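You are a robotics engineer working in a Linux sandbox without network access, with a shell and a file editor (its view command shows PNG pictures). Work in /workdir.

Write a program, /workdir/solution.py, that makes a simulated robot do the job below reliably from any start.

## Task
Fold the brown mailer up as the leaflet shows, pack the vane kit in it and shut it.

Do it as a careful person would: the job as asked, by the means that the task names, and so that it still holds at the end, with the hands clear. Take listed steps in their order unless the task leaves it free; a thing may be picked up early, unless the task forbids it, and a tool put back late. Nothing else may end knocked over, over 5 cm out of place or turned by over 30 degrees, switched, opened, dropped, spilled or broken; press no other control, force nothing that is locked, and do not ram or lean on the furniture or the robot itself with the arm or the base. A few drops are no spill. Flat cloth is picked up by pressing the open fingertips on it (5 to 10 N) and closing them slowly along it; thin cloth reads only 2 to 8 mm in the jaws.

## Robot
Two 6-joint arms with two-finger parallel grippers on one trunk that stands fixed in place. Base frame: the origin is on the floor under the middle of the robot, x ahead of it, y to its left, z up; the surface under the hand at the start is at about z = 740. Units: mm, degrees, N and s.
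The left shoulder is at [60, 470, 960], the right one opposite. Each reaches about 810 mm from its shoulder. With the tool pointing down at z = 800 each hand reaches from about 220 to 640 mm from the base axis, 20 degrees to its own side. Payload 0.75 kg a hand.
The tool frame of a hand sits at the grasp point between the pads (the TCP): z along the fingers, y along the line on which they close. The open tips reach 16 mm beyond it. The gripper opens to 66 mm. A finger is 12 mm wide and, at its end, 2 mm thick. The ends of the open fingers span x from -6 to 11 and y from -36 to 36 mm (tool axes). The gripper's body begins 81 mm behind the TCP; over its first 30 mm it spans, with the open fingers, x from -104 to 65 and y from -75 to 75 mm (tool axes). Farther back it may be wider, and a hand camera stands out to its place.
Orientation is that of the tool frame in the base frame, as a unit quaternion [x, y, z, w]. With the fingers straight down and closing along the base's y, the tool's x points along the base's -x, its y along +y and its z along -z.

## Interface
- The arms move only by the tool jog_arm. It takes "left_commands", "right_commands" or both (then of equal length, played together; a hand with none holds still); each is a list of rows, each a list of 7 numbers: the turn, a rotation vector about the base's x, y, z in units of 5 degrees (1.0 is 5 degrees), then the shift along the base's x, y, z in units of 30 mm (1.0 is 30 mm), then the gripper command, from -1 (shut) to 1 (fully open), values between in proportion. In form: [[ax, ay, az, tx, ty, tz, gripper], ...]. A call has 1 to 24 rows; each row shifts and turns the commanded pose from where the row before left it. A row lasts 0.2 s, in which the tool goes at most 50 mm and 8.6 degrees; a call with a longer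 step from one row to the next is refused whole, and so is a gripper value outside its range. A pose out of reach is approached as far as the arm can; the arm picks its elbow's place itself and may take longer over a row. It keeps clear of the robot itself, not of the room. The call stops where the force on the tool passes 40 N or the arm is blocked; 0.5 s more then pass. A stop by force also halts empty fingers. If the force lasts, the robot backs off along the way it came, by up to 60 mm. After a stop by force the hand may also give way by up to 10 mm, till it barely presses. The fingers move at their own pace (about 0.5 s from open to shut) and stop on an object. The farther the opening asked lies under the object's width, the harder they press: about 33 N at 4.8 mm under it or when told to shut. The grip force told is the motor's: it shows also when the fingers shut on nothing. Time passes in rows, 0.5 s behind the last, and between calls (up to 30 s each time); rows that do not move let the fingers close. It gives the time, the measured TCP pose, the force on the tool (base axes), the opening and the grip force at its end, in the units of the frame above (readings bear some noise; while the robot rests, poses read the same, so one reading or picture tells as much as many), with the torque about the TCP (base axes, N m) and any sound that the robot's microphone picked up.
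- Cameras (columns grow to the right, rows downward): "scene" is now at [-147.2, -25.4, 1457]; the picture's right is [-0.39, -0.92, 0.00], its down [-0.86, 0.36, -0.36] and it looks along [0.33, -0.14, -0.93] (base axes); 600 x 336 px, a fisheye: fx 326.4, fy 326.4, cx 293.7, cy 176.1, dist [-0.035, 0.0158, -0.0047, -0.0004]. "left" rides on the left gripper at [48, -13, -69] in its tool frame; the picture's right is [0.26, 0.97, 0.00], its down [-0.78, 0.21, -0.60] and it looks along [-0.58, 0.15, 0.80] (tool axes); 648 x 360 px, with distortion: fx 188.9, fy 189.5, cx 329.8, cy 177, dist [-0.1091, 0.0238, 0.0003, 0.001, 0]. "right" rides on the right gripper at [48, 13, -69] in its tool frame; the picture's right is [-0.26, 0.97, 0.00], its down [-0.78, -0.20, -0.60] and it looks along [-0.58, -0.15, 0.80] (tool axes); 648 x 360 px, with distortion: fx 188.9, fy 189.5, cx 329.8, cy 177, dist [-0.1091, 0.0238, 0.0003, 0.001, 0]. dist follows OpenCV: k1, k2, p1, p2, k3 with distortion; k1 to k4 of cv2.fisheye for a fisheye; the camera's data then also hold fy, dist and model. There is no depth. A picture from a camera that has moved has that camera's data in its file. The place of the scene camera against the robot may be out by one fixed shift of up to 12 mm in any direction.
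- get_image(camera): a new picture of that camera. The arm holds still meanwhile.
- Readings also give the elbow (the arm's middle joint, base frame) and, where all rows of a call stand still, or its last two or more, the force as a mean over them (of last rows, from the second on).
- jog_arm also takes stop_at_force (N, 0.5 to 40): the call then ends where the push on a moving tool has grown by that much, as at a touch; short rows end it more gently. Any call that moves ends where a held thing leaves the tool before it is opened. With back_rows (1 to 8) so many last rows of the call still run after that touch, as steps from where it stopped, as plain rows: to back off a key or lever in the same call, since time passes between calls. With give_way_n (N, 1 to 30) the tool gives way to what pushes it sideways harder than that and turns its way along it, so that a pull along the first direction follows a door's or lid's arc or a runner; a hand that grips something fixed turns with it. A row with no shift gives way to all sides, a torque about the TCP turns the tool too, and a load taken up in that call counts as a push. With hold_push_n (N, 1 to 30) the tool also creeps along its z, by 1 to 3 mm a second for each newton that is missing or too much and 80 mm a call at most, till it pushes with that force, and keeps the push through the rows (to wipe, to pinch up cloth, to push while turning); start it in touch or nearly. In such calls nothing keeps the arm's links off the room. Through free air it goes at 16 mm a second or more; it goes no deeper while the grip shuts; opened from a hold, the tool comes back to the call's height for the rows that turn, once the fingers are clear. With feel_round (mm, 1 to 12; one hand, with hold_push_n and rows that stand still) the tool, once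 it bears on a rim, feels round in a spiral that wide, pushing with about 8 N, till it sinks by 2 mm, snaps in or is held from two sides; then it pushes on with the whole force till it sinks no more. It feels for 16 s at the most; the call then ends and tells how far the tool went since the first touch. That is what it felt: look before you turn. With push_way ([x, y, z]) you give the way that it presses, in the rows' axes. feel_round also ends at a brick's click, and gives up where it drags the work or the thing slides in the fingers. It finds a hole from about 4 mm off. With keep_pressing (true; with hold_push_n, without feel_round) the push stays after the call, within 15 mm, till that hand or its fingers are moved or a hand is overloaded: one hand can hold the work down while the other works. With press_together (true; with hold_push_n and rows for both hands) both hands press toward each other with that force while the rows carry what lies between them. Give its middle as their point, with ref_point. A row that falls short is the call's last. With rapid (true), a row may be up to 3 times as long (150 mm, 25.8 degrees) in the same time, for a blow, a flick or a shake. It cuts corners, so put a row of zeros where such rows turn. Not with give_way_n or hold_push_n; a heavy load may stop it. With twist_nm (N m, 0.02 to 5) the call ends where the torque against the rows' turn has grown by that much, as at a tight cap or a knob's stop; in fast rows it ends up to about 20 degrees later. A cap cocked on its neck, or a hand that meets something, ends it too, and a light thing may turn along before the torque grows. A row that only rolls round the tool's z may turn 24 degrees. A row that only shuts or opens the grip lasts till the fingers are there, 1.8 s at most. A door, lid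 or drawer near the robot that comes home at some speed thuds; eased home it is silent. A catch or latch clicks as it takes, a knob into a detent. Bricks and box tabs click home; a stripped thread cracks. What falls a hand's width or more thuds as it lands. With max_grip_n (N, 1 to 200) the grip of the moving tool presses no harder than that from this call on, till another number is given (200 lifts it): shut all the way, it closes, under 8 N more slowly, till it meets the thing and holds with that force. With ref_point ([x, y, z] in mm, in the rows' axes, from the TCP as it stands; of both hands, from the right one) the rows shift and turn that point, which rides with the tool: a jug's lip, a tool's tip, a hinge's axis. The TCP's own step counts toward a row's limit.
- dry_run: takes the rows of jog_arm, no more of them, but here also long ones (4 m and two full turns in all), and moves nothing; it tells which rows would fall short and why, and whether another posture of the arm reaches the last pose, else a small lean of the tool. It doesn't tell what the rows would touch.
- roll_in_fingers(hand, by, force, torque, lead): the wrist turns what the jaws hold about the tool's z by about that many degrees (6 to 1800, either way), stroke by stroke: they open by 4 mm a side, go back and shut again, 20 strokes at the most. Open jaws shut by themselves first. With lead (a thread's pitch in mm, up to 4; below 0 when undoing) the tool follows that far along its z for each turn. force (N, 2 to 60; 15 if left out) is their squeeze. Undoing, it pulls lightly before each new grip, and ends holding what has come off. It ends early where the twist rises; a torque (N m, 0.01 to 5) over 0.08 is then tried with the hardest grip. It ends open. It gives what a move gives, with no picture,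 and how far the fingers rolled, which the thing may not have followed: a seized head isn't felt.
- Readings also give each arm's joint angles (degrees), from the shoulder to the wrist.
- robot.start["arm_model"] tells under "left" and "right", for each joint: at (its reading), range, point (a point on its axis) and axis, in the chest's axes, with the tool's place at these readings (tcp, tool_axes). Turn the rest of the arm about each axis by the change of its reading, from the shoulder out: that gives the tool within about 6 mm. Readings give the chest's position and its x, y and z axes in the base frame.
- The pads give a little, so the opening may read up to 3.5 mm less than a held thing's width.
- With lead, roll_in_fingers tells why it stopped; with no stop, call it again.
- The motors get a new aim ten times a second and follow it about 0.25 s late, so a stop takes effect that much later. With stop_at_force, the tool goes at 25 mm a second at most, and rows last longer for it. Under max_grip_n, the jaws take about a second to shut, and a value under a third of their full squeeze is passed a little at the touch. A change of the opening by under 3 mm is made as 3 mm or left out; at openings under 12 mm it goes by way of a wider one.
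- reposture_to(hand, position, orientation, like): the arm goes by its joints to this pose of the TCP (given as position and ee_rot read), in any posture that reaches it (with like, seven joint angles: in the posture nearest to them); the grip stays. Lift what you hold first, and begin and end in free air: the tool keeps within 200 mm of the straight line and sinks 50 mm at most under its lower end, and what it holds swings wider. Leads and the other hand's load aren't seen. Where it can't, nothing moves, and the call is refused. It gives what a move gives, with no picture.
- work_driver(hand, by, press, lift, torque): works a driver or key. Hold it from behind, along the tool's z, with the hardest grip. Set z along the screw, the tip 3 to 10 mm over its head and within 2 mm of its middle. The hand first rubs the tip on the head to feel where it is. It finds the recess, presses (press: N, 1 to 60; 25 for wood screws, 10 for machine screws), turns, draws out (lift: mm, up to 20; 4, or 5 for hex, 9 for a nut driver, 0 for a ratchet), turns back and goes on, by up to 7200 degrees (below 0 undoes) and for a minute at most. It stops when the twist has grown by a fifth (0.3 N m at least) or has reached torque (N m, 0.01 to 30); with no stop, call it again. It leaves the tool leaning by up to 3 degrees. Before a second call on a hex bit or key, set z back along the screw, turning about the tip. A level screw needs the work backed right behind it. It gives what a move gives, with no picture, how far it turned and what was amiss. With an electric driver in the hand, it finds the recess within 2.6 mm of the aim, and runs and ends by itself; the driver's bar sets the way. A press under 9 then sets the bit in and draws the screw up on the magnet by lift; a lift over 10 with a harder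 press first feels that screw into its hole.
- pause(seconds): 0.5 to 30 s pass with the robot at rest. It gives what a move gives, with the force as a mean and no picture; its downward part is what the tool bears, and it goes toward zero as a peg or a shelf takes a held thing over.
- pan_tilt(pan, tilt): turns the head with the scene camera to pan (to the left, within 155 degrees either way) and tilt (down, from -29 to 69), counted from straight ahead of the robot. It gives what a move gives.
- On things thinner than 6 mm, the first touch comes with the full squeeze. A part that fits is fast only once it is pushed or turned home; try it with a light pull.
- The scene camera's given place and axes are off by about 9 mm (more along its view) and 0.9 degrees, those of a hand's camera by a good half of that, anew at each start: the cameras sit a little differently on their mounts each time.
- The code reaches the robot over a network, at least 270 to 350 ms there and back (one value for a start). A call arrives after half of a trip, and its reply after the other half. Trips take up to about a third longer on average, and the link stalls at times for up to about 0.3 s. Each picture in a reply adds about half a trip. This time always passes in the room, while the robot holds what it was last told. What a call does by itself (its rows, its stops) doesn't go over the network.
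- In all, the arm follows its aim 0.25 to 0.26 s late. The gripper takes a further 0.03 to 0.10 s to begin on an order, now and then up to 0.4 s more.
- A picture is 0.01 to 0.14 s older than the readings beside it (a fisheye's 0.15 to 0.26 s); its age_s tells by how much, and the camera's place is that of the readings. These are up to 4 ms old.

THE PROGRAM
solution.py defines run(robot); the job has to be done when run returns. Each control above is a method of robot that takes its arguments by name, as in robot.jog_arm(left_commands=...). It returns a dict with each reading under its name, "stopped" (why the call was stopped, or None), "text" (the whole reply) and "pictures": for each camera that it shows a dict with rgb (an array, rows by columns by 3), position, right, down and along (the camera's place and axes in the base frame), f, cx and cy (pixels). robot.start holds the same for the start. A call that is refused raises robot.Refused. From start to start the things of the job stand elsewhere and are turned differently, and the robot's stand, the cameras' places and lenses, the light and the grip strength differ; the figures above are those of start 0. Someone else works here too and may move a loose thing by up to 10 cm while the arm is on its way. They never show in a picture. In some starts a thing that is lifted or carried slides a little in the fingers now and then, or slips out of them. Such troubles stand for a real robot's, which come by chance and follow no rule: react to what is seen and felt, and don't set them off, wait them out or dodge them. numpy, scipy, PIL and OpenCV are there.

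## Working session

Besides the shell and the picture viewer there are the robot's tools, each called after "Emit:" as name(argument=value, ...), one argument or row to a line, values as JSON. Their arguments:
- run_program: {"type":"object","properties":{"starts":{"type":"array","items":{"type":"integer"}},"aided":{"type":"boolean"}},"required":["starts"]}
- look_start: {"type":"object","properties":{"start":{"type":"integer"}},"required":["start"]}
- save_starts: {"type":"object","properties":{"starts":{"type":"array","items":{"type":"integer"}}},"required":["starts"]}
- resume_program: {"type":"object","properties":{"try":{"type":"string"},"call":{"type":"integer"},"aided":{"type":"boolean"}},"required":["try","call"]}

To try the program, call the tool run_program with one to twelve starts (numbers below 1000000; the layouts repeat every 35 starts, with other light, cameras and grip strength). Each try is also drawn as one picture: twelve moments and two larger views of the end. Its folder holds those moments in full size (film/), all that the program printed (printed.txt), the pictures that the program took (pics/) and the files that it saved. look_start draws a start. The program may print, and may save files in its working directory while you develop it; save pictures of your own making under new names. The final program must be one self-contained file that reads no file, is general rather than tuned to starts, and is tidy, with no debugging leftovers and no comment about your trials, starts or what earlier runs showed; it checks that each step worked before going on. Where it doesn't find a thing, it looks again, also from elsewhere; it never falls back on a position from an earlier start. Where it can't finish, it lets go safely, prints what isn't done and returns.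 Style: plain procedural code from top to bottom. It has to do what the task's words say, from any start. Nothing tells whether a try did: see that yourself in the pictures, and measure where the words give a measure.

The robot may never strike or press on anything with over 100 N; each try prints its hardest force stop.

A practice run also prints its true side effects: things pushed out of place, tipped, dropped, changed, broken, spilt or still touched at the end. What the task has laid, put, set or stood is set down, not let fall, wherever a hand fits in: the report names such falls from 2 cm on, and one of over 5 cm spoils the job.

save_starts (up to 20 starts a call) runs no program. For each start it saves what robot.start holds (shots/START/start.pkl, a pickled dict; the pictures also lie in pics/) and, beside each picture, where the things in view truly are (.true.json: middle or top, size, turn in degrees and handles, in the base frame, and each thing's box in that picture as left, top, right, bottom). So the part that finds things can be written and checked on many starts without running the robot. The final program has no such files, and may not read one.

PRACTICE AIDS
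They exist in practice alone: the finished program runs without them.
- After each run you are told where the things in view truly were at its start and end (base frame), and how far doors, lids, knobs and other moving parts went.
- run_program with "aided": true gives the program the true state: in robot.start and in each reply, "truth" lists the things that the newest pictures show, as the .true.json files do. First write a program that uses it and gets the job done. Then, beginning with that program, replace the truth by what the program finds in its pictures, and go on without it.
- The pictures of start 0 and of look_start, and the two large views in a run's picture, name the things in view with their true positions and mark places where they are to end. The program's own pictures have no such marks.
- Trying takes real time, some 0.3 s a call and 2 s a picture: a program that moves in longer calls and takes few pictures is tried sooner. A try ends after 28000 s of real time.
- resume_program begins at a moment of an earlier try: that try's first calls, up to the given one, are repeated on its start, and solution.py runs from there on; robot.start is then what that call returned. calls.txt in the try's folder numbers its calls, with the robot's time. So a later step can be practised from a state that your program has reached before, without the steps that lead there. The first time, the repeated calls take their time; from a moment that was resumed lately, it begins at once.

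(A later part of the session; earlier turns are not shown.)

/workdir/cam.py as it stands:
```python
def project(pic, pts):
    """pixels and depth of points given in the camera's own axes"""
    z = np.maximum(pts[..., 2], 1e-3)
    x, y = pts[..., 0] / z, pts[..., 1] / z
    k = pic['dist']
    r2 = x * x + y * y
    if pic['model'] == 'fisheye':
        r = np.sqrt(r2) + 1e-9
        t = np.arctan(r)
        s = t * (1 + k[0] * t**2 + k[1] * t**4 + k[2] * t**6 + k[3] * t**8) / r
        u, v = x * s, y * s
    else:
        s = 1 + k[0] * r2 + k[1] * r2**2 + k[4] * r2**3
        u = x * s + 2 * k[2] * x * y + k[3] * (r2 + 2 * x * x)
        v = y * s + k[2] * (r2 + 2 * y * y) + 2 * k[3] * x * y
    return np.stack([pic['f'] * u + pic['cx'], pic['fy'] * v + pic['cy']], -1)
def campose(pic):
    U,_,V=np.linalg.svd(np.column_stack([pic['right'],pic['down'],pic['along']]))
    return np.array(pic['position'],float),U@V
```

Emit:
run_program(
  starts=[9],
  aided=true,
)

```text
start 9: the program ran to its end; ended at 83 s after 49 calls; force stops 0; side effects: vk box is still touched; picture: runs/009_start9/film.png
truly, at the start (base frame, mm): brown mailer middle [349.0, 27.0, 741.0], turned -67.0 degrees; vane kit middle [481.0, -197.0, 753.0], turned -141.0 degrees; brown mailer inside top [352.0, 29.0, 743.0], turned -67.0 degrees; brown mailer right front ear middle [319.0, -102.0, 741.0], turned to -0.0 degrees (shut 90.0, open 0.0); brown mailer left outer wall middle [304.0, 133.0, 741.0], turned to -0.0 degrees (shut 90.0, open 0.0); brown mailer left wall top middle [292.0, 160.0, 741.0], turned to 0.0 degrees (shut 90.0, open 0.0); brown mailer left back ear middle [378.0, 156.0, 741.0], turned to 0.0 degrees (shut 90.0, open 0.0); brown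 mailer left inner wall middle [281.0, 187.0, 741.0], turned to 0.0 degrees (shut 90.0, open 0.0); brown mailer right wall top middle [405.0, -106.0, 741.0], turned to 0.0 degrees (shut 90.0, open 0.0); brown mailer right inner wall middle [416.0, -133.0, 741.0], turned to 0.0 degrees (shut 90.0, open 0.0); brown mailer right outer wall middle [393.0, -79.0, 741.0], turned to -0.0 degrees (shut 90.0, open 0.0); brown mailer left front ear middle [235.0, 96.0, 741.0], turned to -0.0 degrees (shut 90.0, open 0.0); brown mailer back wall middle [422.0, 58.0, 741.0], turned to -0.0 degrees (shut 90.0, open 0.0); brown mailer front wall middle [276.0, -4.0, 741.0], turned to 0.0 degrees (shut 90.0, open 0.0); brown mailer left lid wing middle [456.0, 177.0, 741.0], turned to 0.0 degrees (shut 90.0, open 0.0); brown mailer right back ear middle [462.0, -42.0, 741.0], turned to 0.0 degrees (shut 90.0, open 0.0)
truly, at the end (base frame, mm): brown mailer middle [354.0, 23.0, 741.0], turned -67.0 degrees; vane kit middle [481.0, -197.0, 753.0], turned -141.0 degrees; brown mailer inside top [357.0, 24.0, 743.0], turned -67.0 degrees; brown mailer left outer wall middle [308.0, 128.0, 742.0], turned to 0.1 degrees (shut 90.0, open 0.0); brown mailer front wall middle [281.0, -8.0, 742.0], turned to 0.7 degrees (shut 90.0, open 0.0); brown mailer back wall middle [426.0, 54.0, 742.0], turned to 0.0 degrees (shut 90.0, open 0.0); brown mailer left front ear middle [240.0, 91.0, 742.0], turned to 0.0 degrees (shut 90.0, open 0.0); brown mailer left wall top middle [297.0, 156.0, 742.0], turned to -0.0 degrees (shut 90.0, open 0.0); brown mailer left back ear middle [383.0, 152.0, 742.0], turned to 0.0 degrees (shut 90.0, open 0.0); brown mailer right front ear middle [325.0, -107.0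, 742.0], turned to -0.0 degrees (shut 90.0, open 0.0); brown mailer left inner wall middle [285.0, 183.0, 742.0], turned to -0.0 degrees (shut 90.0, open 0.0); brown mailer right outer wall middle [399.0, -83.0, 741.0], turned to 0.0 degrees (shut 90.0, open 0.0); brown mailer lid middle [497.0, 84.0, 742.0], turned to -0.0 degrees (shut 90.0, open 0.0); brown mailer right back ear middle [467.0, -46.0, 742.0], turned to 0.0 degrees (shut 90.0, open 0.0); brown mailer left lid wing middle [460.0, 173.0, 742.0], turned to 0.0 degrees (shut 90.0, open 0.0); brown mailer right wall top middle [411.0, -110.0, 742.0], turned to -0.0 degrees (shut 90.0, open 0.0)
truly, parts that move: brown mailer right front ear turns from 90 (shut) to 0 (open) degrees: -0 at the start, -0 to -0 on the way, -0 at the end; brown mailer left outer wall turns from 90 (shut) to 0 (open) degrees: -0 at the start, -0 to 0.1 on the way, 0.1 at the end; brown mailer left wall top turns from 90 (shut) to 0 (open) degrees: 0 at the start, 0 to 0 on the way, -0 at the end; brown mailer left back ear turns from 90 (shut) to 0 (open) degrees: 0 at the start, 0 to 0 on the way, 0 at the end; brown mailer left inner wall turns from 90 (shut) to 0 (open) degrees: 0 at the start, 0 to 0 on the way, -0 at the end; brown mailer right wall top turns from 90 (shut) to 0 (open) degrees: 0 at the start, 0 to 0 on the way, -0 at the end; brown mailer right inner wall turns from 90 (shut) to 0 (open) degrees: 0 at the start, 0 to 0 on the way, -0 at the end; brown mailer right outer wall turns from 90 (shut) to 0 (open) degrees: -0 at the start, -0 to -0 on the way, 0 at the end
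7]
[22] --- tilt 8 F 8 front=0 M[353.0, 23.0, 741.0],-67,0 tip[ 41.5 -88.5  15.4] lag[ 1.7 -6.3  0.9] F[-0.9, -3.0, 1.3]
[23] push front=0 M[353.0, 23.0, 741.0],-67,0 tip[ 50.1 -72.    5.1] lag[5.1 0.8 0.5] F[-6.8, -6.9, 1.1]
[24] 3 front=1 M[353.0, 23.0, 741.0],-67,0 tip[ 50.4 -71.4   6.2] lag[ 5.4  1.3 -1.4] F[-5.0, -0.2, -2.0]
[25] 7 front=2 M[353.0, 23.0, 741.0],-67,0 tip[ 50.3 -71.3   6.6] lag[ 5.3  0.9 -5. ] F[-3.8, -1.9, -4.8]
[26] 12 front=5 M[353.0, 23.0, 741.0],-67,0 tip[ 50.2 -71.4   9.4] lag[ 5.2 -0.2 -7.2] F[-4.0, -1.1, -4.2]
[27] 19 front=1 M[353.0, 23.0, 741.0],-67,0 tip[ 52.3 -61.4  22.6] lag[ 7.3  7.4 -1. ] F[-0.1, -0.7, -2.6]
[29] off front=1 M[353.0, 23.0, 741.0],-67,0
[32] --- tilt 45 F 6 right inner=-0 right top=0 right outer=0 M[353.0, 23.0, 741.0],-67,0 tip[142.6 -30.7  70.4] lag[-39.7 -29.2  36.9] F[-3.3, -2.2, 0.0]
[33] push right inner=-0 right top=0 right outer=0 M[353.0, 23.0, 741.0],-67,0 tip[121.5 -36.9  58.8] lag[-53.7 -36.9  35.4] F[-2.1, -2.3, 1.8]
[34] 3 right inner=-0 right top=0 right outer=0 M[354.0, 23.0, 741.0],-67,0 tip[120.3 -36.2  63.1] lag[-54.9 -36.2  36.8] F[1.9, 1.2, -2.9]
[35] 7 right inner=-0 right top=0 right outer=0 M[354.0, 23.0, 741.0],-67,0 tip[120.7 -37.5  65.6] lag[-54.1 -37.5  35.2] F[0.4, 0.9, -2.5]
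[36] 12 right inner=-0 right top=0 right outer=0 M[354.0, 23.0, 741.0],-67,0 tip[120.3 -36.9  70.5] lag[-53.5 -36.9  35.2] F[1.5, 2.0, -2.9]
[37] 19 right inner=-0 right top=-0 right outer=0 M[354.0, 23.0, 741.0],-67,0 tip[118.7 -39.1  75.3] lag[-52.6 -39.1  32.9] F[0.7, -0.3, -3.7]
[39] off right inner=-0 right top=-0 right outer=0 M[354.0, 23.0, 741.0],-67,0
[42] --- tilt 25 F 5 right front ear=-0 front=1 M[354.0, 23.0, 741.0],-67,0 tip[  73.6 -105.4   65.1] lag[-36.5 -32.4  41.2] F[0.7, 0.7, 2.4]
[43] push right front ear=-0 front=1 M[354.0, 23.0, 741.0],-67,0 tip[  59.9 -106.    54.6] lag[-42.6 -33.   40.6] F[0.2, -2.2, 1.2]
[44] 3 right front ear=-0 front=1 M[354.0, 23.0, 741.0],-67,0 tip[  59.7 -105.2   57.7] lag[-42.8 -32.2  40.8] F[0.8, -0.4, -2.7]
[45] 7 right front ear=-0 front=1 M[354.0, 23.0, 741.0],-67,0 tip[  58.5 -103.9   61.3] lag[-43.5 -30.9  40.4] F[-0.1, -0.5, -2.6]
[46] 12 right front ear=-0 front=1 M[354.0, 23.0, 741.0],-67,0 tip[  56.7 -104.3   66.5] lag[-44.3 -31.3  40.5] F[0.3, -0.8, -2.6]
[47] 19 right front ear=-0 front=1 M[354.0, 23.0, 741.0],-67,0 tip[  54.5 -103.7   72.1] lag[-44.  -30.7  39.1] F[0.4, -0.7, -2.6]
[49] off right front ear=-0 front=1 M[354.0, 23.0, 741.0],-67,0
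```

```bash
cd /workdir && ls && wc -l src/*.py && cat src/a_kin.py && cat mk.sh
```

```text
__pycache__
cam.py
dev.py
e1.py
e2.py
e3.py
e4.py
em.py
fit0.py
fit1.py
kin.py
lg.py
mk.sh
mont.py
pics
runs
shots
solution.py
src
start0
stiff.py
t_blank.py
tips.py
tips2.py
v
  149 src/a_kin.py
  266 src/b_see.py
  121 src/c_move.py
   39 src/z_dev.py
  575 total
from collections import namedtuple

import numpy as np
import cv2
from scipy.ndimage import map_coordinates
from scipy.spatial.transform import Rotation

# ---------------------------------------------------------------- geometry

TABLE = 740.0
HANDS = ('left', 'right')
SIDE = {'left': 1.0, 'right': -1.0}
OTHER = {'left': 'right', 'right': 'left'}
UPPER_ARM, ELBOW_OFFSET, FOREARM, WRIST_TO_TCP = 300.0, 59.55, 300.0, 199.8
FLANGE = np.array([[0, 0, 1.0], [0, 1, 0], [-1, 0, 0]])
TIP = np.array([3.0, 0.0, 16.0])


def rx(a):
    c, s = np.cos(np.radians(a)), np.sin(np.radians(a))
    return np.array([[1, 0, 0], [0, c, -s], [0, s, c]])


def ry(a):
    c, s = np.cos(np.radians(a)), np.sin(np.radians(a))
    return np.array([[c, 0, s], [0, 1, 0], [-s, 0, c]])


def rz(a):
    c, s = np.cos(np.radians(a)), np.sin(np.radians(a))
    return np.array([[c, -s, 0], [s, c, 0], [0, 0, 1]])


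def rotvec(R):
    return Rotation.from_matrix(R).as_rotvec(degrees=True)


def rotmat(v):
    return cv2.Rodrigues(np.radians(np.asarray(v, float)))[0]


def unit(v):
    v = np.asarray(v, float)
    return v / np.linalg.norm(v)


def wrap(a, span=360.0):
    return (a + span / 2) % span - span / 2


def shoulder(hand):
    return np.array([60.0, 470.0 * SIDE[hand], 960.0])


def forward(hand, q):
    """TCP place and axes for the six joint angles."""
    R = rz(q[0]) @ ry(q[1])
    p = shoulder(hand) + R @ [ELBOW_OFFSET, 0, UPPER_ARM]
    R = R @ ry(q[2] - 90)
    p = p + R @ [FOREARM, 0, 0]
    R = R @ rx(q[3]) @ ry(q[4])
    return p + R @ [WRIST_TO_TCP, 0, 0], R @ rx(q[5]) @ FLANGE


def inverse(hand, p, R):
    """Joint angles for a TCP pose, elbow up and wrist bent down."""
    w = p - WRIST_TO_TCP * R[:, 2] - shoulder(hand)
    flat, far = np.hypot(w[0], w[1]), np.linalg.norm(w)
    upper = np.hypot(UPPER_ARM, ELBOW_OFFSET)
    skew = np.arctan2(ELBOW_OFFSET, UPPER_ARM)
    at_shoulder = np.arccos(np.clip((upper**2 + far**2 - FOREARM**2) / (2 * upper * far), -1, 1))
    at_elbow = np.arccos(np.clip((upper**2 + FOREARM**2 - far**2) / (2 * upper * FOREARM), -1, 1))
    arm = np.degrees([np.arctan2(w[1], w[0]), np.pi / 2 - np.arctan2(w[2], flat) - at_shoulder - skew,
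                      np.pi - at_elbow + skew])
    M = (rz(arm[0]) @ ry(arm[1] + arm[2] - 90)).T @ R @ FLANGE.T
    wrist = np.degrees([np.arctan2(M[1, 0], -M[2, 0]), np.arccos(np.clip(M[0, 0], -1, 1)),
                        np.arctan2(M[0, 1], M[0, 2])])
    return np.r_[arm, wrist]


# ---------------------------------------------------------------- the mailer
# Its own axes: x to the right along the front wall, y toward the lid, z up, origin under the base's middle.

CARD = 2.7


def mailer_panels():
    """name -> (parent, point on the crease, axis of the crease, outline of the flat panel)"""
    def mirrored(half):
        return half + [(-x, y) for x, y in half[::-1]]

    panels = {
        'base': (None, (0, 0), (1, 0), mirrored([(88.3, -52.5), (88.3, 52.5)])),
        'front': ('base', (0, -52.5), (-1, 0),
                  mirrored([(4, -95.5), (9, -100), (11, -105.4), (84.9, -105.4), (84.9, -52.5)])),
        'back': ('base', (0, 52.5), (1, 0), mirrored([(84.9, 52.5), (84.9, 105.4)])),
        'lid': ('back', (0, 105.4), (1, 0), mirrored([(77.1, 105.4), (77.1, 207)])),
        'tuck': ('lid', (0, 207), (1, 0), mirrored([(72, 207), (72, 233), (70.2, 241.3), (64.3, 249.3), (54.3, 253.5)])),
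    }
    ear = [(84.9, 55.5), (129.5, 55.5), (132.4, 58.3), (132.4, 88), (107, 102.3), (84.9, 103.3)]
    right = {
        'outer': ('base', 88.3, [(88.3, -54), (141.3, -54), (141.3, 54), (88.3, 54)]),
        'top': ('outer', 141.3, [(141.3, -50), (148.2, -49.8), (148.2, 49.8), (141.3, 50)]),
        'inner': ('top', 148.2, [(148.2, -49.8), (198.6, -46.6), (198.6, -36.5), (200.3, -35.5), (200.3, -20), (198.6, -19),
                                 (198.6, 19), (200.3, 20), (200.3, 35.5), (198.6, 36.5), (198.6, 46.6), (148.2, 49.8)]),
        'front ear': ('front', 84.9, [(x, -y) for x, y in ear[::-1]]),
        'back ear': ('back', 84.9, ear),
        'wing': ('lid', 77.1, [(77.1, 107.5), (83, 108.8), (95.3, 116.5), (106.6, 128.4), (120.2, 150.3), (120.2, 185.2),
                               (77.1, 200.5)]),
    }
    for side, s in (('left', -1), ('right', 1)):
        for name, (parent, x, outline) in right.items():
            parent = f'{side} {parent}' if parent in right else parent
            panels[f'{side} {name}'] = (parent, (s * x, 0), (0, -s), [(s * u, v) for u, v in outline[::s]])
    return panels


PANELS = mailer_panels()
CREASES = list(PANELS)[1:]


def panel_frames(angles):
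    """name -> (R, t) that take a point of the flat blank to its folded place."""
    frames = {'base': (np.eye(3), np.zeros(3))}
    for name, angle in zip(CREASES, angles):
        parent, point, axis, _ = PANELS[name]
        pivot = np.array([*point, CARD / 2])
        turn = rotmat(np.array([*axis, 0.0]) * angle)
        R, t = frames[parent]
        frames[name] = (R @ turn, R @ (pivot - turn @ pivot) + t)
    return frames


def outline_samples(step=4.0):
    """Points along every panel's rim: panel number, flat place, outward direction, and whether it is clear of corners."""
    rows = []
    for k, (_, _, _, outline) in enumerate(PANELS.values()):
        corners = np.array(outline, float)
        for a, b in zip(corners, np.roll(corners, -1, 0)):
            length = np.linalg.norm(b - a)
            n = int(np.ceil(length / step))
            for i in range(n):
                rows.append([k, *(a + (b - a) * i / n), (b[1] - a[1]) / length, (a[0] - b[0]) / length, i > 0])
    rows = np.array(rows)
    return rows[:, 0].astype(int), rows[:, 1:3], rows[:, 3:5], rows[:, 5] > 0


RIM_PANEL, RIM_PLACE, RIM_OUT, RIM_PLAIN = outline_samples()

cat src/a_*.py src/b_*.py src/c_*.py $(ls src/[d-y]_*.py 2>/dev/null) src/z_dev.py $1 > solution.py; python3 -m py_compile solution.py; date
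```

```bash
cd /workdir && cat src/b_see.py
```

```text
# ---------------------------------------------------------------- what is known
# One vector holds every estimate, with one covariance: each arm's joint errors, the scene camera's error,
# the mailer's place and turn, its crease angles, and the passing error of the camera in use.

JOINTS = {'left': slice(0, 6), 'right': slice(6, 12)}
HEAD, PLACE, ANGLES, JITTER = slice(12, 18), slice(18, 21), slice(21, 37), slice(37, 43)
CAMERA_AXES = np.array([[0.2558, -0.7764, -0.576], [0.9667, 0.2058, 0.1519], [0.0006, -0.5957, 0.8032]])

S = {}


def start_state(robot):
    spread = np.r_[[0.7, 1.0, 1.0, 2.5, 2.5, 2.5] * 2, [6, 6, 9, 0.7, 0.7, 0.7], [20, 20, 5], [0.05] * 16, [1] * 6]
    S.update(x=np.zeros(43), P=np.diag(spread**2), reply=robot.start, white={}, mount={}, aim={}, goal={}, lead={},
             push={}, grip={}, friction={}, sag={})
    for hand in HANDS:
        flip = np.diag([1, SIDE[hand], 1])
        S['mount'][hand] = (flip @ [47.5, -13.0, -69.6], flip @ CAMERA_AXES @ np.diag([SIDE[hand], 1, 1]))
        S['grip'][hand] = 1.0
        S['friction'][hand] = np.array([0.35, 0.9, 0.55, 0.9, 0.6, 0.8])
        S['sag'][hand] = np.array([0.0, 0.1, 0.3, 0.0, 0.0, 0.0])
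        rest_where_it_is(hand)


def reading(hand):
    reply = S['reply']
    return np.array(reply[hand + '_position'], float), Rotation.from_quat(reply[hand + '_ee_rot']).as_matrix()


def true_pose(hand, x=None):
    x = S['x'] if x is None else x
    return forward(hand, inverse(hand, *reading(hand)) + x[JOINTS[hand]])


def mailer_pose(x=None):
    px, py, turn = (S['x'] if x is None else x)[PLACE]
    return np.array([px, py, TABLE]), rz(turn)


def angle(name):
    return S['x'][ANGLES][CREASES.index(name)]


def forget(index, spread):
    """Cuts estimates loose from the others and gives them a new spread."""
    for i, s in zip(index, np.broadcast_to(spread, len(index))):
        S['P'][i, :] = S['P'][:, i] = 0
        S['P'][i, i] = s * s


def expect(name, value, spread):
    i = ANGLES.start + CREASES.index(name)
    S['x'][i] = value
    forget([i], spread)


def may_have_moved(mm, degrees):
    S['P'][PLACE, PLACE] += np.diag([mm * mm, mm * mm, degrees * degrees])


# ---------------------------------------------------------------- cameras

def project(pic, pts):
    """Pixels of points that are given in the camera's own axes."""
    z = np.maximum(pts[..., 2], 1.0)
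    x, y = pts[..., 0] / z, pts[..., 1] / z
    k, r2 = pic['dist'], x * x + y * y
    if pic['model'] == 'fisheye':
        r = np.sqrt(r2) + 1e-9
        t = np.arctan(r)
        s = t * (1 + k[0] * t**2 + k[1] * t**4 + k[2] * t**6 + k[3] * t**8) / r
        u, v = x * s, y * s
    else:
        near = np.minimum(r2, 6.0)
        s = 1 + k[0] * near + k[1] * near**2
        u = x * s + 2 * k[2] * x * y + k[3] * (r2 + 2 * x * x)
        v = y * s + k[2] * (r2 + 2 * y * y) + 2 * k[3] * x * y
    return np.stack([pic['f'] * u + pic['cx'], pic['fy'] * v + pic['cy']], -1)


def take(robot, camera):
    pic = dict(robot.get_image(camera=camera)['pictures'][camera], name=camera)
    if camera in HANDS:
        pic['joints'] = inverse(camera, *reading(camera))
    rgb = cv2.GaussianBlur(pic['rgb'].astype(np.float32), (0, 0), 0.7)
    red, blue, light = rgb[..., 0], rgb[..., 2], rgb.max(2)
    plain = (light > 0.7 * np.percentile(light, 90)) & (np.abs(red - blue) < 0.25 * light)
    if camera not in S['white']:
        S['white'][camera] = np.median(rgb[plain], 0)
    rgb = rgb / S['white'][camera]
    pic.update(light=rgb.max(2), brown=rgb[..., 0] - rgb[..., 2], blue=rgb[..., 2] - rgb[..., :2].max(2))
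    return pic


def camera_pose(pic, x=None):
    x = S['x'] if x is None else x
    if pic['name'] == 'scene':
        R = np.column_stack([pic['right'], pic['down'], pic['along']]) @ rotmat(x[HEAD][3:])
        p = pic['position'] + R @ x[HEAD][:3]
    else:
        hand = pic['name']
        p, R = forward(hand, pic['joints'] + x[JOINTS[hand]])
        p, R = p + R @ S['mount'][hand][0], R @ S['mount'][hand][1]
    return p + x[JITTER][:3], rotmat(x[JITTER][3:]) @ R


def pixels(pic, points, x=None):
    p, R = camera_pose(pic, x)
    return project(pic, (points - p) @ R)


def sample(image, uv, outside=0.0):
    return map_coordinates(image, [uv[..., 1], uv[..., 0]], order=1, cval=outside)


def finger_edges():
    """Points on the outline of the open fingertips in the tool's axes, each with the way its edge runs."""
    points, runs = [], []
    for s in (-1, 1):
        a, b = np.array([-1.8, 33 * s, 16]), np.array([8.4, 33.15 * s, 16])
        from_a, from_b = np.array([-0.32, 0.08 * s, -1]), np.array([0.2, 0.43 * s, -1])
        for t in np.arange(2, 26, 1.5):
            points += [a + from_a * t, b + from_b * t]
            runs += [-from_a * s, from_b * s]
        for t in np.arange(0.2, 0.81, 0.075):
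            points.append(a + (b - a) * t)
            runs.append(unit(b - a) * s)
    return np.array(points), np.array(runs)


def find_mount(pic):
    """Finds where the camera sits on the hand from the open fingertips in its picture."""
    hand = pic['name']
    place, axes = S['mount'][hand]
    points, runs = finger_edges()

    def seen(shift):
        return project(pic, (points - place - shift[..., None, :]) @ axes)

    run = project(pic, (points + 0.1 * runs - place) @ axes) - seen(np.zeros(3))
    out = np.c_[run[:, 1], -run[:, 0]] / np.linalg.norm(run, axis=1)[:, None]
    dark = np.minimum(pic['light'], 0.6)
    best = np.zeros(3)
    for step, count, gap, blur in ((1.5, 10, 2.5, 1.5), (0.5, 4, 1.2, 0.7), (0.15, 4, 0.8, 0.4)):
        span = np.arange(-count, count + 1) * step
        shifts = best + np.stack(np.meshgrid(span, span, span), -1).reshape(-1, 3)
        uv, image = seen(shifts), cv2.GaussianBlur(dark if step > 0.2 else pic['light'], (0, 0), blur)
        score = (sample(image, uv + gap * out) - sample(image, uv - gap * out)).mean(1)
        best = shifts[score.argmax()]
    uv = seen(best)
    contrast = sample(dark, uv + 2.5 * out) - sample(dark, uv - 2.5 * out)
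    if np.mean(contrast > 0.1) < 0.75:
        return False
    S['mount'][hand] = (place + best, axes)
    return True


# ---------------------------------------------------------------- following the mailer in pictures

def folded(x, panel, flat):
    """Base-frame places of points of the flat blank."""
    frames = panel_frames(x[ANGLES]).values()
    R, t = np.array([f[0] for f in frames]), np.array([f[1] for f in frames])
    origin, axes = mailer_pose(x)
    return (np.einsum('nij,nj->ni', R[panel], flat) + t[panel]) @ axes.T + origin


def silhouette(pic, x):
    """The mailer's expected outline: the rim points on it, their pixels, the outward directions, and its mask."""
    faces = [np.c_[RIM_PLACE, np.full(len(RIM_PLACE), z)] for z in (0.0, CARD)]
    under, over = [pixels(pic, folded(x, RIM_PANEL, f), x) for f in faces]
    along = pixels(pic, folded(x, RIM_PANEL, faces[1] + np.c_[-RIM_OUT[:, 1], RIM_OUT[:, 0], 0 * RIM_PANEL]), x) - over
    stretch = np.linalg.norm(along, axis=1) + 1e-9
    out = np.c_[along[:, 1], -along[:, 0]] / stretch[:, None]
    mask = np.zeros(pic['light'].shape, np.uint8)
    for k in range(len(PANELS)):
        rims = [np.round(np.clip(uv[RIM_PANEL == k], -3000, 3000) * 8).astype(np.int32) for uv in (under, over)]
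        for rim in rims + [(rims[0] + rims[1]) // 2]:
            cv2.fillPoly(mask, [rim], 1, shift=3)
    mask = mask.astype(np.float32)
    found = []
    for way in (out, -out):
        upper = ((over - under) * way).sum(1) > 0
        uv = np.where(upper[:, None], over, under)
        free = sum(sample(mask, uv + d * way, 1.0) for d in (2.0, 3.5, 5.0)) < 0.3
        keep = np.flatnonzero(free & (sample(mask, uv - 2 * way) > 0.7) & RIM_PLAIN & (stretch > 0.12))
        found.append((RIM_PANEL[keep], np.where(upper[:, None], faces[1], faces[0])[keep], uv[keep], way[keep]))
    return [np.concatenate(part) for part in zip(*found)] + [mask]


def card_edges(pic, uv, out, reach):
    """How far along each outward direction the card gives way to the table, and whether such an edge was found."""
    steps = np.arange(-np.ceil(reach.max()) - 3, np.ceil(reach.max()) + 3.1, 0.5)
    line = uv[:, None] + steps[:, None] * out[:, None]
    brown, light = sample(pic['brown'], line), sample(pic['light'], line)
    fall = brown[:, 4:-8] - brown[:, 8:-4]
    inside, outside = brown[:, :-12], brown[:, 12:]
    good = (inside > 0.22 * light[:, :-12]) & (inside > 0.09) & (outside < 0.17 * light[:, 12:]) & (light[:, 12:] > 0.45)
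    steps = steps[6:-6]
    score = fall * good * (np.abs(steps) <= reach[:, None]) * (1 - 0.4 * (steps / reach[:, None])**2)
    rows, best = np.arange(len(uv))[:, None], score.argmax(1)[:, None]
    around = np.clip(best + np.arange(-3, 4), 0, len(steps) - 1)
    weight = np.maximum(fall[rows, around] - 0.4 * fall[rows, best], 0) + 1e-9
    return (weight * steps[around]).sum(1) / weight.sum(1), score.max(1) > 0.03


def track(pic, rounds=9):
    """Brings the estimates into line with the mailer's outline in a picture. Gives the share of it that fits."""
    S['x'][JITTER] = 0
    forget(range(JITTER.start, JITTER.stop), [0.8] * 3 + [0.2] * 3)
    prior, x = S['x'], S['x'].copy()
    known = np.linalg.inv(S['P'])
    P = S['P']
    active = np.r_[HEAD if pic['name'] == 'scene' else JOINTS[pic['name']], PLACE, ANGLES, JITTER]
    for i in range(rounds):
        panel, flat, uv, out, _ = silhouette(pic, x)
        if len(uv) < 10:
            return 0.0
        J = np.zeros((len(uv), len(x)))
        for j in active:
            nudged = x.copy()
            nudged[j] += 0.02
            J[:, j] = ((pixels(pic, folded(nudged, panel, flat), nudged) - uv) * out).sum(1) / 0.02
        doubt = np.sqrt(np.einsum('ni,ij,nj->n', J, S['P'], J)) * 0.62**i
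        miss, found = card_edges(pic, uv, out, np.clip(2.5 + 2.5 * doubt, 2.5, 40))
        step = np.zeros(len(x))
        for _ in range(4):
            weight = found / (1 + ((miss - J @ step) / (0.7 + doubt))**2) / (1.5 + doubt)**2
            P = np.linalg.inv(known + J.T @ (weight[:, None] * J))
            step = P @ (J.T @ (weight * miss) + known @ (prior - x))
        x = x + step
    visible = (sample(pic['light'], uv + 3 * out) > 0.45) & (sample(pic['light'], uv - 3 * out) > 0.3)
    fits = found & (np.abs(miss) < 1.5)
    share = (fits & visible).sum() / (visible.sum() + 10.0)
    if share > 0.4:
        S.update(x=x, P=P)
    return share


def from_above(pic, height, xs, ys):
    """Pixels of a level grid, for looking at the picture as a map."""
    X, Y = np.meshgrid(xs, ys, indexing='ij')
    return pixels(pic, np.stack([X, Y, np.full_like(X, height)], -1))


def find_blank(pic):
    """Searches the whole table for the flat blank. Gives the share of it that is seen."""
    cell = 5.0
    xs, ys = np.arange(-150, 950, cell), np.arange(-700, 800, cell)
    uv = from_above(pic, TABLE, xs, ys)
    brown, light = sample(pic['brown'], uv), sample(pic['light'], uv)
    vote = (np.where(brown > 0.22 * light, 1, -1) * (light > 0.4)).astype(np.float32)
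    best = (-1.0,)
    for turn in np.arange(-180, 180, 3.0):
        shape = np.zeros((121, 121), np.uint8)
        for _, _, _, outline in PANELS.values():
            corners = np.array(outline) @ rz(turn)[:2, :2].T / cell + 60
            cv2.fillPoly(shape, [np.round(corners[:, ::-1] * 8).astype(np.int32)], 1, shift=3)
        template = 2.0 * shape - cv2.dilate(shape, np.ones((7, 7)))
        score = cv2.matchTemplate(vote, template.astype(np.float32), cv2.TM_CCORR) / np.abs(template).sum()
        i, j = np.unravel_index(score.argmax(), score.shape)
        best = max(best, (score[i, j], xs[i + 60], ys[j + 60], turn))
    S['x'][PLACE] = best[1:]
    forget(range(PLACE.start, PLACE.stop), [15, 15, 3])
    return best[0]
```

```bash
cd /workdir && cat src/c_move.py src/z_dev.py e4.py lg.py
```

```text
# ---------------------------------------------------------------- moving
# A pose is (place of the fingertips' middle, tool axes), truly, in the base frame. Each joint is sent ahead
# of its goal by its friction, in the way that it turns.

STIFFNESS = np.array([2.3, 3.0, 4.5, 1.0, 1.8, 0.7])


Pose = namedtuple('Pose', 'place axes grip push', defaults=(None, np.zeros(3)))


class Trouble(Exception):
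    pass


def axes(heading, tilt=0.0, roll=0.0):
    """Tool axes: the fingers lean by tilt from straight down toward heading; with no roll they close across it."""
    return rz(heading) @ ry(-tilt) @ rz(roll) @ np.diag([-1.0, 1, -1])


def tip_pose(hand):
    p, R = true_pose(hand)
    return p + R @ TIP, R


def goal_pose(hand):
    p, R = forward(hand, S['goal'][hand] + S['x'][JOINTS[hand]])
    return p + R @ TIP, R


def joints_for(hand, pose):
    return inverse(hand, pose[0] - pose[1] @ TIP, pose[1]) - S['x'][JOINTS[hand]]


def between(a, b, t):
    return a[0] + (b[0] - a[0]) * t, rotmat(rotvec(b[1] @ a[1].T) * t) @ a[1]


def bend_for(hand, q, force):
    """How far each joint has to be sent past its place for the fingertips to push with this force."""
    def tip(joints):
        p, R = forward(hand, joints)
        return p + R @ TIP

    if not np.any(force):
        return np.zeros(6)
    levers = np.array([tip(q + 0.01 * e) - tip(q) for e in np.eye(6)]) / np.radians(0.01) / 1000
    return levers @ force / STIFFNESS


def go(robot, left=None, right=None, step=25.0, rest=0, **options):
    """Takes one hand or both through their poses, in step with each other, by at most step mm a row."""
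    paths = {h: [Pose(*goal_pose(h), S['grip'][h], S['push'][h])] + list(p) for h, p in zip(HANDS, (left, right)) if p}
    length = max(len(p) for p in paths.values())
    commands = {h: [] for h in paths}
    for i in range(1, length):
        legs = {h: (p[min(i, len(p)) - 1], p[min(i, len(p) - 1)]) for h, p in paths.items()}
        count = max(max(np.linalg.norm(b.place - a.place) / step, np.linalg.norm(b.push - a.push) / 5,
                        np.linalg.norm(rotvec(b.axes @ a.axes.T)) / min(7.5, 0.7 * step)) for a, b in legs.values())
        count = max(1, int(np.ceil(count - 0.05)))
        shares = np.arange(1, count + 1) / count
        if i == length - 1 and step > 12:
            shares = np.r_[shares[:-1], 1 - 0.3 / count, 1]
        grips = dict(S['grip'])
        for t in shares:
            moves = {}
            for h, (a, b) in legs.items():
                q = joints_for(h, between(a, b, t))
                S['lead'][h] = np.clip(S['lead'][h] + (q - S['goal'][h]) / 0.12, -1, 1)
                S['goal'][h], S['push'][h] = q, a.push + (b.push - a.push) * t
                if b.grip is not None:
                    S['grip'][h] = grips[h] + (b.grip - grips[h]) * t
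                aim = forward(h, q + S['friction'][h] * S['lead'][h] - S['sag'][h] + bend_for(h, q, S['push'][h]))
                moves[h] = np.r_[rotvec(aim[1] @ S['aim'][h][1].T) / 5, (aim[0] - S['aim'][h][0]) / 30]
                S['aim'][h] = aim
            parts = max(int(max(np.linalg.norm(m[:3]) / 1.7, np.linalg.norm(m[3:]) / 1.65)) + 1 for m in moves.values())
            for h in paths:
                commands[h] += [[*(moves[h] / parts).tolist(), float(S['grip'][h])]] * parts
    for h in paths:
        commands[h] += [[0.0] * 6 + [float(S['grip'][h])]] * rest
    total = len(next(iter(commands.values())))
    size = int(np.ceil(total / np.ceil(total / 24)))
    for i in range(0, total, size):
        S['reply'] = robot.jog_arm(**{h + '_commands': c[i:i + size] for h, c in commands.items()}, **options)
        if S['reply']['stopped']:
            for h in paths:
                rest_where_it_is(h)
            raise Trouble('a move was stopped: ' + str(S['reply']['stopped']))
    for h in paths:
        if step > 12 and not np.any(S['push'][h]):
            learn_friction(h)


def rest_where_it_is(hand):
    S['aim'][hand] = reading(hand)
    S['goal'][hand] = inverse(hand, *reading(hand))
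    S['lead'][hand], S['push'][hand] = np.zeros(6), np.zeros(3)


def learn_friction(hand):
    """After a move through free air, what each joint falls short by tells its friction and sag."""
    miss = inverse(hand, *reading(hand)) - S['goal'][hand]
    lead = S['lead'][hand]
    miss = np.where((np.abs(lead) > 0.9) & (np.abs(miss) < 2), miss, 0)
    S['friction'][hand] = np.clip(S['friction'][hand] - 0.25 * miss * lead, 0.05, 2.5)
    S['sag'][hand] = S['sag'][hand] + 0.15 * miss


def move(robot, hand, poses, **options):
    go(robot, **{hand: poses}, **options)


def at(x, y, z, heading=0.0, tilt=0.0, roll=0.0, grip=None, push=(0, 0, 0), finger=0):
    """A pose in the mailer's axes: of the middle between the fingertips or, with finger, of a point that far along y."""
    origin, turn = mailer_pose()
    R = turn @ axes(heading, tilt, roll)
    return Pose(origin + turn @ [x, y, z] - finger * R[:, 1], R, grip, turn @ push)


def shifted(pose, by):
    return pose._replace(place=pose.place + by)


import pickle, copy, glob
class Log:
    def __init__(s,robot):
        s.r=robot; s.start=robot.start; s.Refused=robot.Refused; s.log=[('start',{},s.strip(robot.start))]; s.tag=''; s.n=0; s.truth={}; s.note(robot.start)
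    def note(s,r):
        if 'truth' in r: s.truth={t['name'].replace('brown mailer ','').replace('wall top','top').replace(' wall','').replace('lid wing','wing').replace(' flap',''):t for t in r['truth']}
    def strip(s,r):
        d={k:v for k,v in r.items() if k!='pictures'}
        d['pictures']={c:{k:(v if k!='rgb' else cv2.imencode('.png',v[:,:,::-1])[1]) for k,v in p.items()} for c,p in r.get('pictures',{}).items()}
        return d
    def __getattr__(s,n):
        def f(**k):
            st=copy.deepcopy({a:b for a,b in S.items() if a!='reply'})
            if s.log: s.log[-1][2]['after']=st
            r=getattr(s.r,n)(**k); d=s.strip(r); d['tag']=s.tag; s.n+=1; d['n']=s.n; d['S']=st; s.log.append((n,k,d)); s.note(r); return r
        return f
    def save(s):
        s.log[-1][2]['after']=copy.deepcopy({a:b for a,b in S.items() if a!='reply'})
        pickle.dump(s.log,open('log.pkl','wb'))
np.set_printoptions(precision=1,suppress=True,linewidth=170)
def resume(robot,run,call):
    L=pickle.load(open(glob.glob(f'/workdir/runs/{run:03d}_*')[0]+'/log.pkl','rb'))
    i=[j for j,e in enumerate(L) if e[2].get('n')==call][0]
    S.update(L[i][2]['after']); S.update({k:v for k,v in L[i][2]['S'].items() if k in ('aim','goal','lead','grip','push')}); S['reply']=[e[2] for e in L[:i+1] if 'left_position' in e[2]][-1]
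    robot.log=[e for e in L[:i+1]]; robot.n=call
    for e in robot.log: e[2]['pictures']={}
def local(hand):
    o,R=mailer_pose(); return R.T@(tip_pose(hand)[0]-o)
def say(robot,msg='',names=(),hand=None):
    T=robot.truth; m=T.get('brown mailer')
    s=f'[{robot.n}] {msg} '+' '.join(f"{n}={T[n]['now']:.0f}" for n in names if n in T)
    if m: s+=f" M{m['centre']},{m['yaw']:.0f},{m['tilt']}"
    if hand: s+=f" tip{local(hand)} lag{mailer_pose()[1].T@(tip_pose(hand)[0]-goal_pose(hand)[0])} F{S['reply'][hand+'_ft_force']}"
    print(s)
def run(robot):
    robot=Log(robot)
    try: main(robot)
    finally: robot.save()
def calib(robot):
    start_state(robot)
    go(robot,left=[Pose(np.array([330,300,980.]),axes(-30))],right=[Pose(np.array([330,-300,980.]),axes(30))],step=40)
    S['reply']=robot.pan_tilt(pan=0,tilt=50)
    pic=take(robot,'scene'); find_blank(pic),track(pic)
    for h in HANDS:
        s=SIDE[h]
        for i,(x,y,z,a,t,r) in enumerate([(-60*s,0,190,90-60*s,0,0),(-60*s,-20,110,90-60*s,0,40*s),(-150*s,0,90,90-90*s,35,90*s)]):
            move(robot,h,[at(x,y,z,a,t,r)],step=35); pic=take(robot,h)
            if i==0: find_mount(pic)
            track(pic); say(robot,'',(),h)
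        move(robot,h,[Pose(np.array([330,300*s,950.]),axes(-30*s))],step=40)
        print(S['friction'][h],S['sag'][h],S['x'][JOINTS[h]])
def main(robot):
    calib(robot)
    move(robot,'left',[at(-30,0,60,0,30,grip=-1),at(-30,0,10,0,30)]); say(robot,'above',hand='left')
    move(robot,'left',[at(-30,0,2,0,30),at(-30,0,2,0,30,push=(0,0,-20))],step=4); say(robot,'hold',hand='left')
    def trial(x,y,head,tilt,N,F,names):
        d=rz(head)@[1,0,0]
        def f(a,z,push=0,down=0):
            R=axes(head,tilt,90); sg=-np.sign(R[:,1]@d)
            return at(x+a*d[0],y+a*d[1],z,head,tilt,90,push=d*push+[0,0,-down],finger=33*sg)
        move(robot,'right',[f(-8,50),f(-8,10)]); may_have_moved(3,1); track(take(robot,'right')); take(robot,'scene'); say(robot,f'--- tilt {tilt} F {F}',names,'right')
        move(robot,'right',[f(-8,0),f(-8,0,0,2),f(0,0,0,2),f(0,0,F,1)],step=3); say(robot,'push',names,'right')
        for a,z in [(0,3),(.5,7),(1.5,12),(4,19)]:
            move(robot,'right',[f(a,z,F)],step=1.5); say(robot,z,names,'right')
        take(robot,'right')
        move(robot,'right',[f(-10,25),f(-20,60)]); say(robot,'off',names)
    trial(45,-105.4,90,8,1,8,['front'])
    trial(198.6,0,180,45,1,6,['right inner','right top','right outer'])
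    trial(132.4,-73,180,25,1,5,['right front ear','front'])
import pickle,glob,cv2,numpy as np
from kin import *
np.set_printoptions(precision=2,suppress=True,linewidth=170)
def load(d=None):
    if d is None: d=sorted(glob.glob('runs/*/log.pkl'))[-1][:-8]
    elif isinstance(d,int): d=glob.glob(f'runs/{d:03d}_*')[0]
    L=pickle.load(open(d+'/log.pkl','rb'))
    for n,k,r in L:
        for c,p in r['pictures'].items(): p['rgb']=cv2.imdecode(p['rgb'],1)[:,:,::-1].copy()
    return L
def pics(L,cam=None,tag=None):
    return [(i,c,r['pictures'][c],r) for i,(n,k,r) in enumerate(L) for c in r['pictures'] if i and (cam is None or c==cam) and (tag is None or r.get('tag')==tag)]
def sheet(ims,cols=3,out='v/m.png',labels=None,scale=1):
    h=max(i.shape[0] for i in ims); w=max(i.shape[1] for i in ims); rows=(len(ims)+cols-1)//cols
    M=np.zeros((rows*h,cols*w,3),np.uint8)
    for k,i in enumerate(ims):
        i=np.ascontiguousarray(i).copy()
        if labels: cv2.putText(i,str(labels[k]),(3,14),0,0.5,(255,0,0),1,cv2.LINE_AA)
        M[(k//cols)*h:(k//cols)*h+i.shape[0],(k%cols)*w:(k%cols)*w+i.shape[1]]=i
    if scale!=1: M=cv2.resize(M,None,fx=scale,fy=scale,interpolation=cv2.INTER_CUBIC if scale>1 else cv2.INTER_AREA)
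    cv2.imwrite(out,M[:,:,::-1])
def meas(r,h): return np.array(r[h+'_position'],float),Ro.from_quat(r[h+'_ee_rot']).as_matrix()
exec(open('cam.py').read())
def rect(pic,cp,cR,z=2.7,res=0.5,x0=-215,x1=215,y0=-120,y1=265):
    X,Y=np.meshgrid(np.arange(x0,x1,res),np.arange(y1,y0,-res))
    P=np.stack([X,Y,np.full_like(X,z)],-1)
    uv=project(pic,(P-cp)@cR).astype(np.float32)
    return cv2.remap(pic['rgb'],uv[...,0],uv[...,1],cv2.INTER_CUBIC)
```

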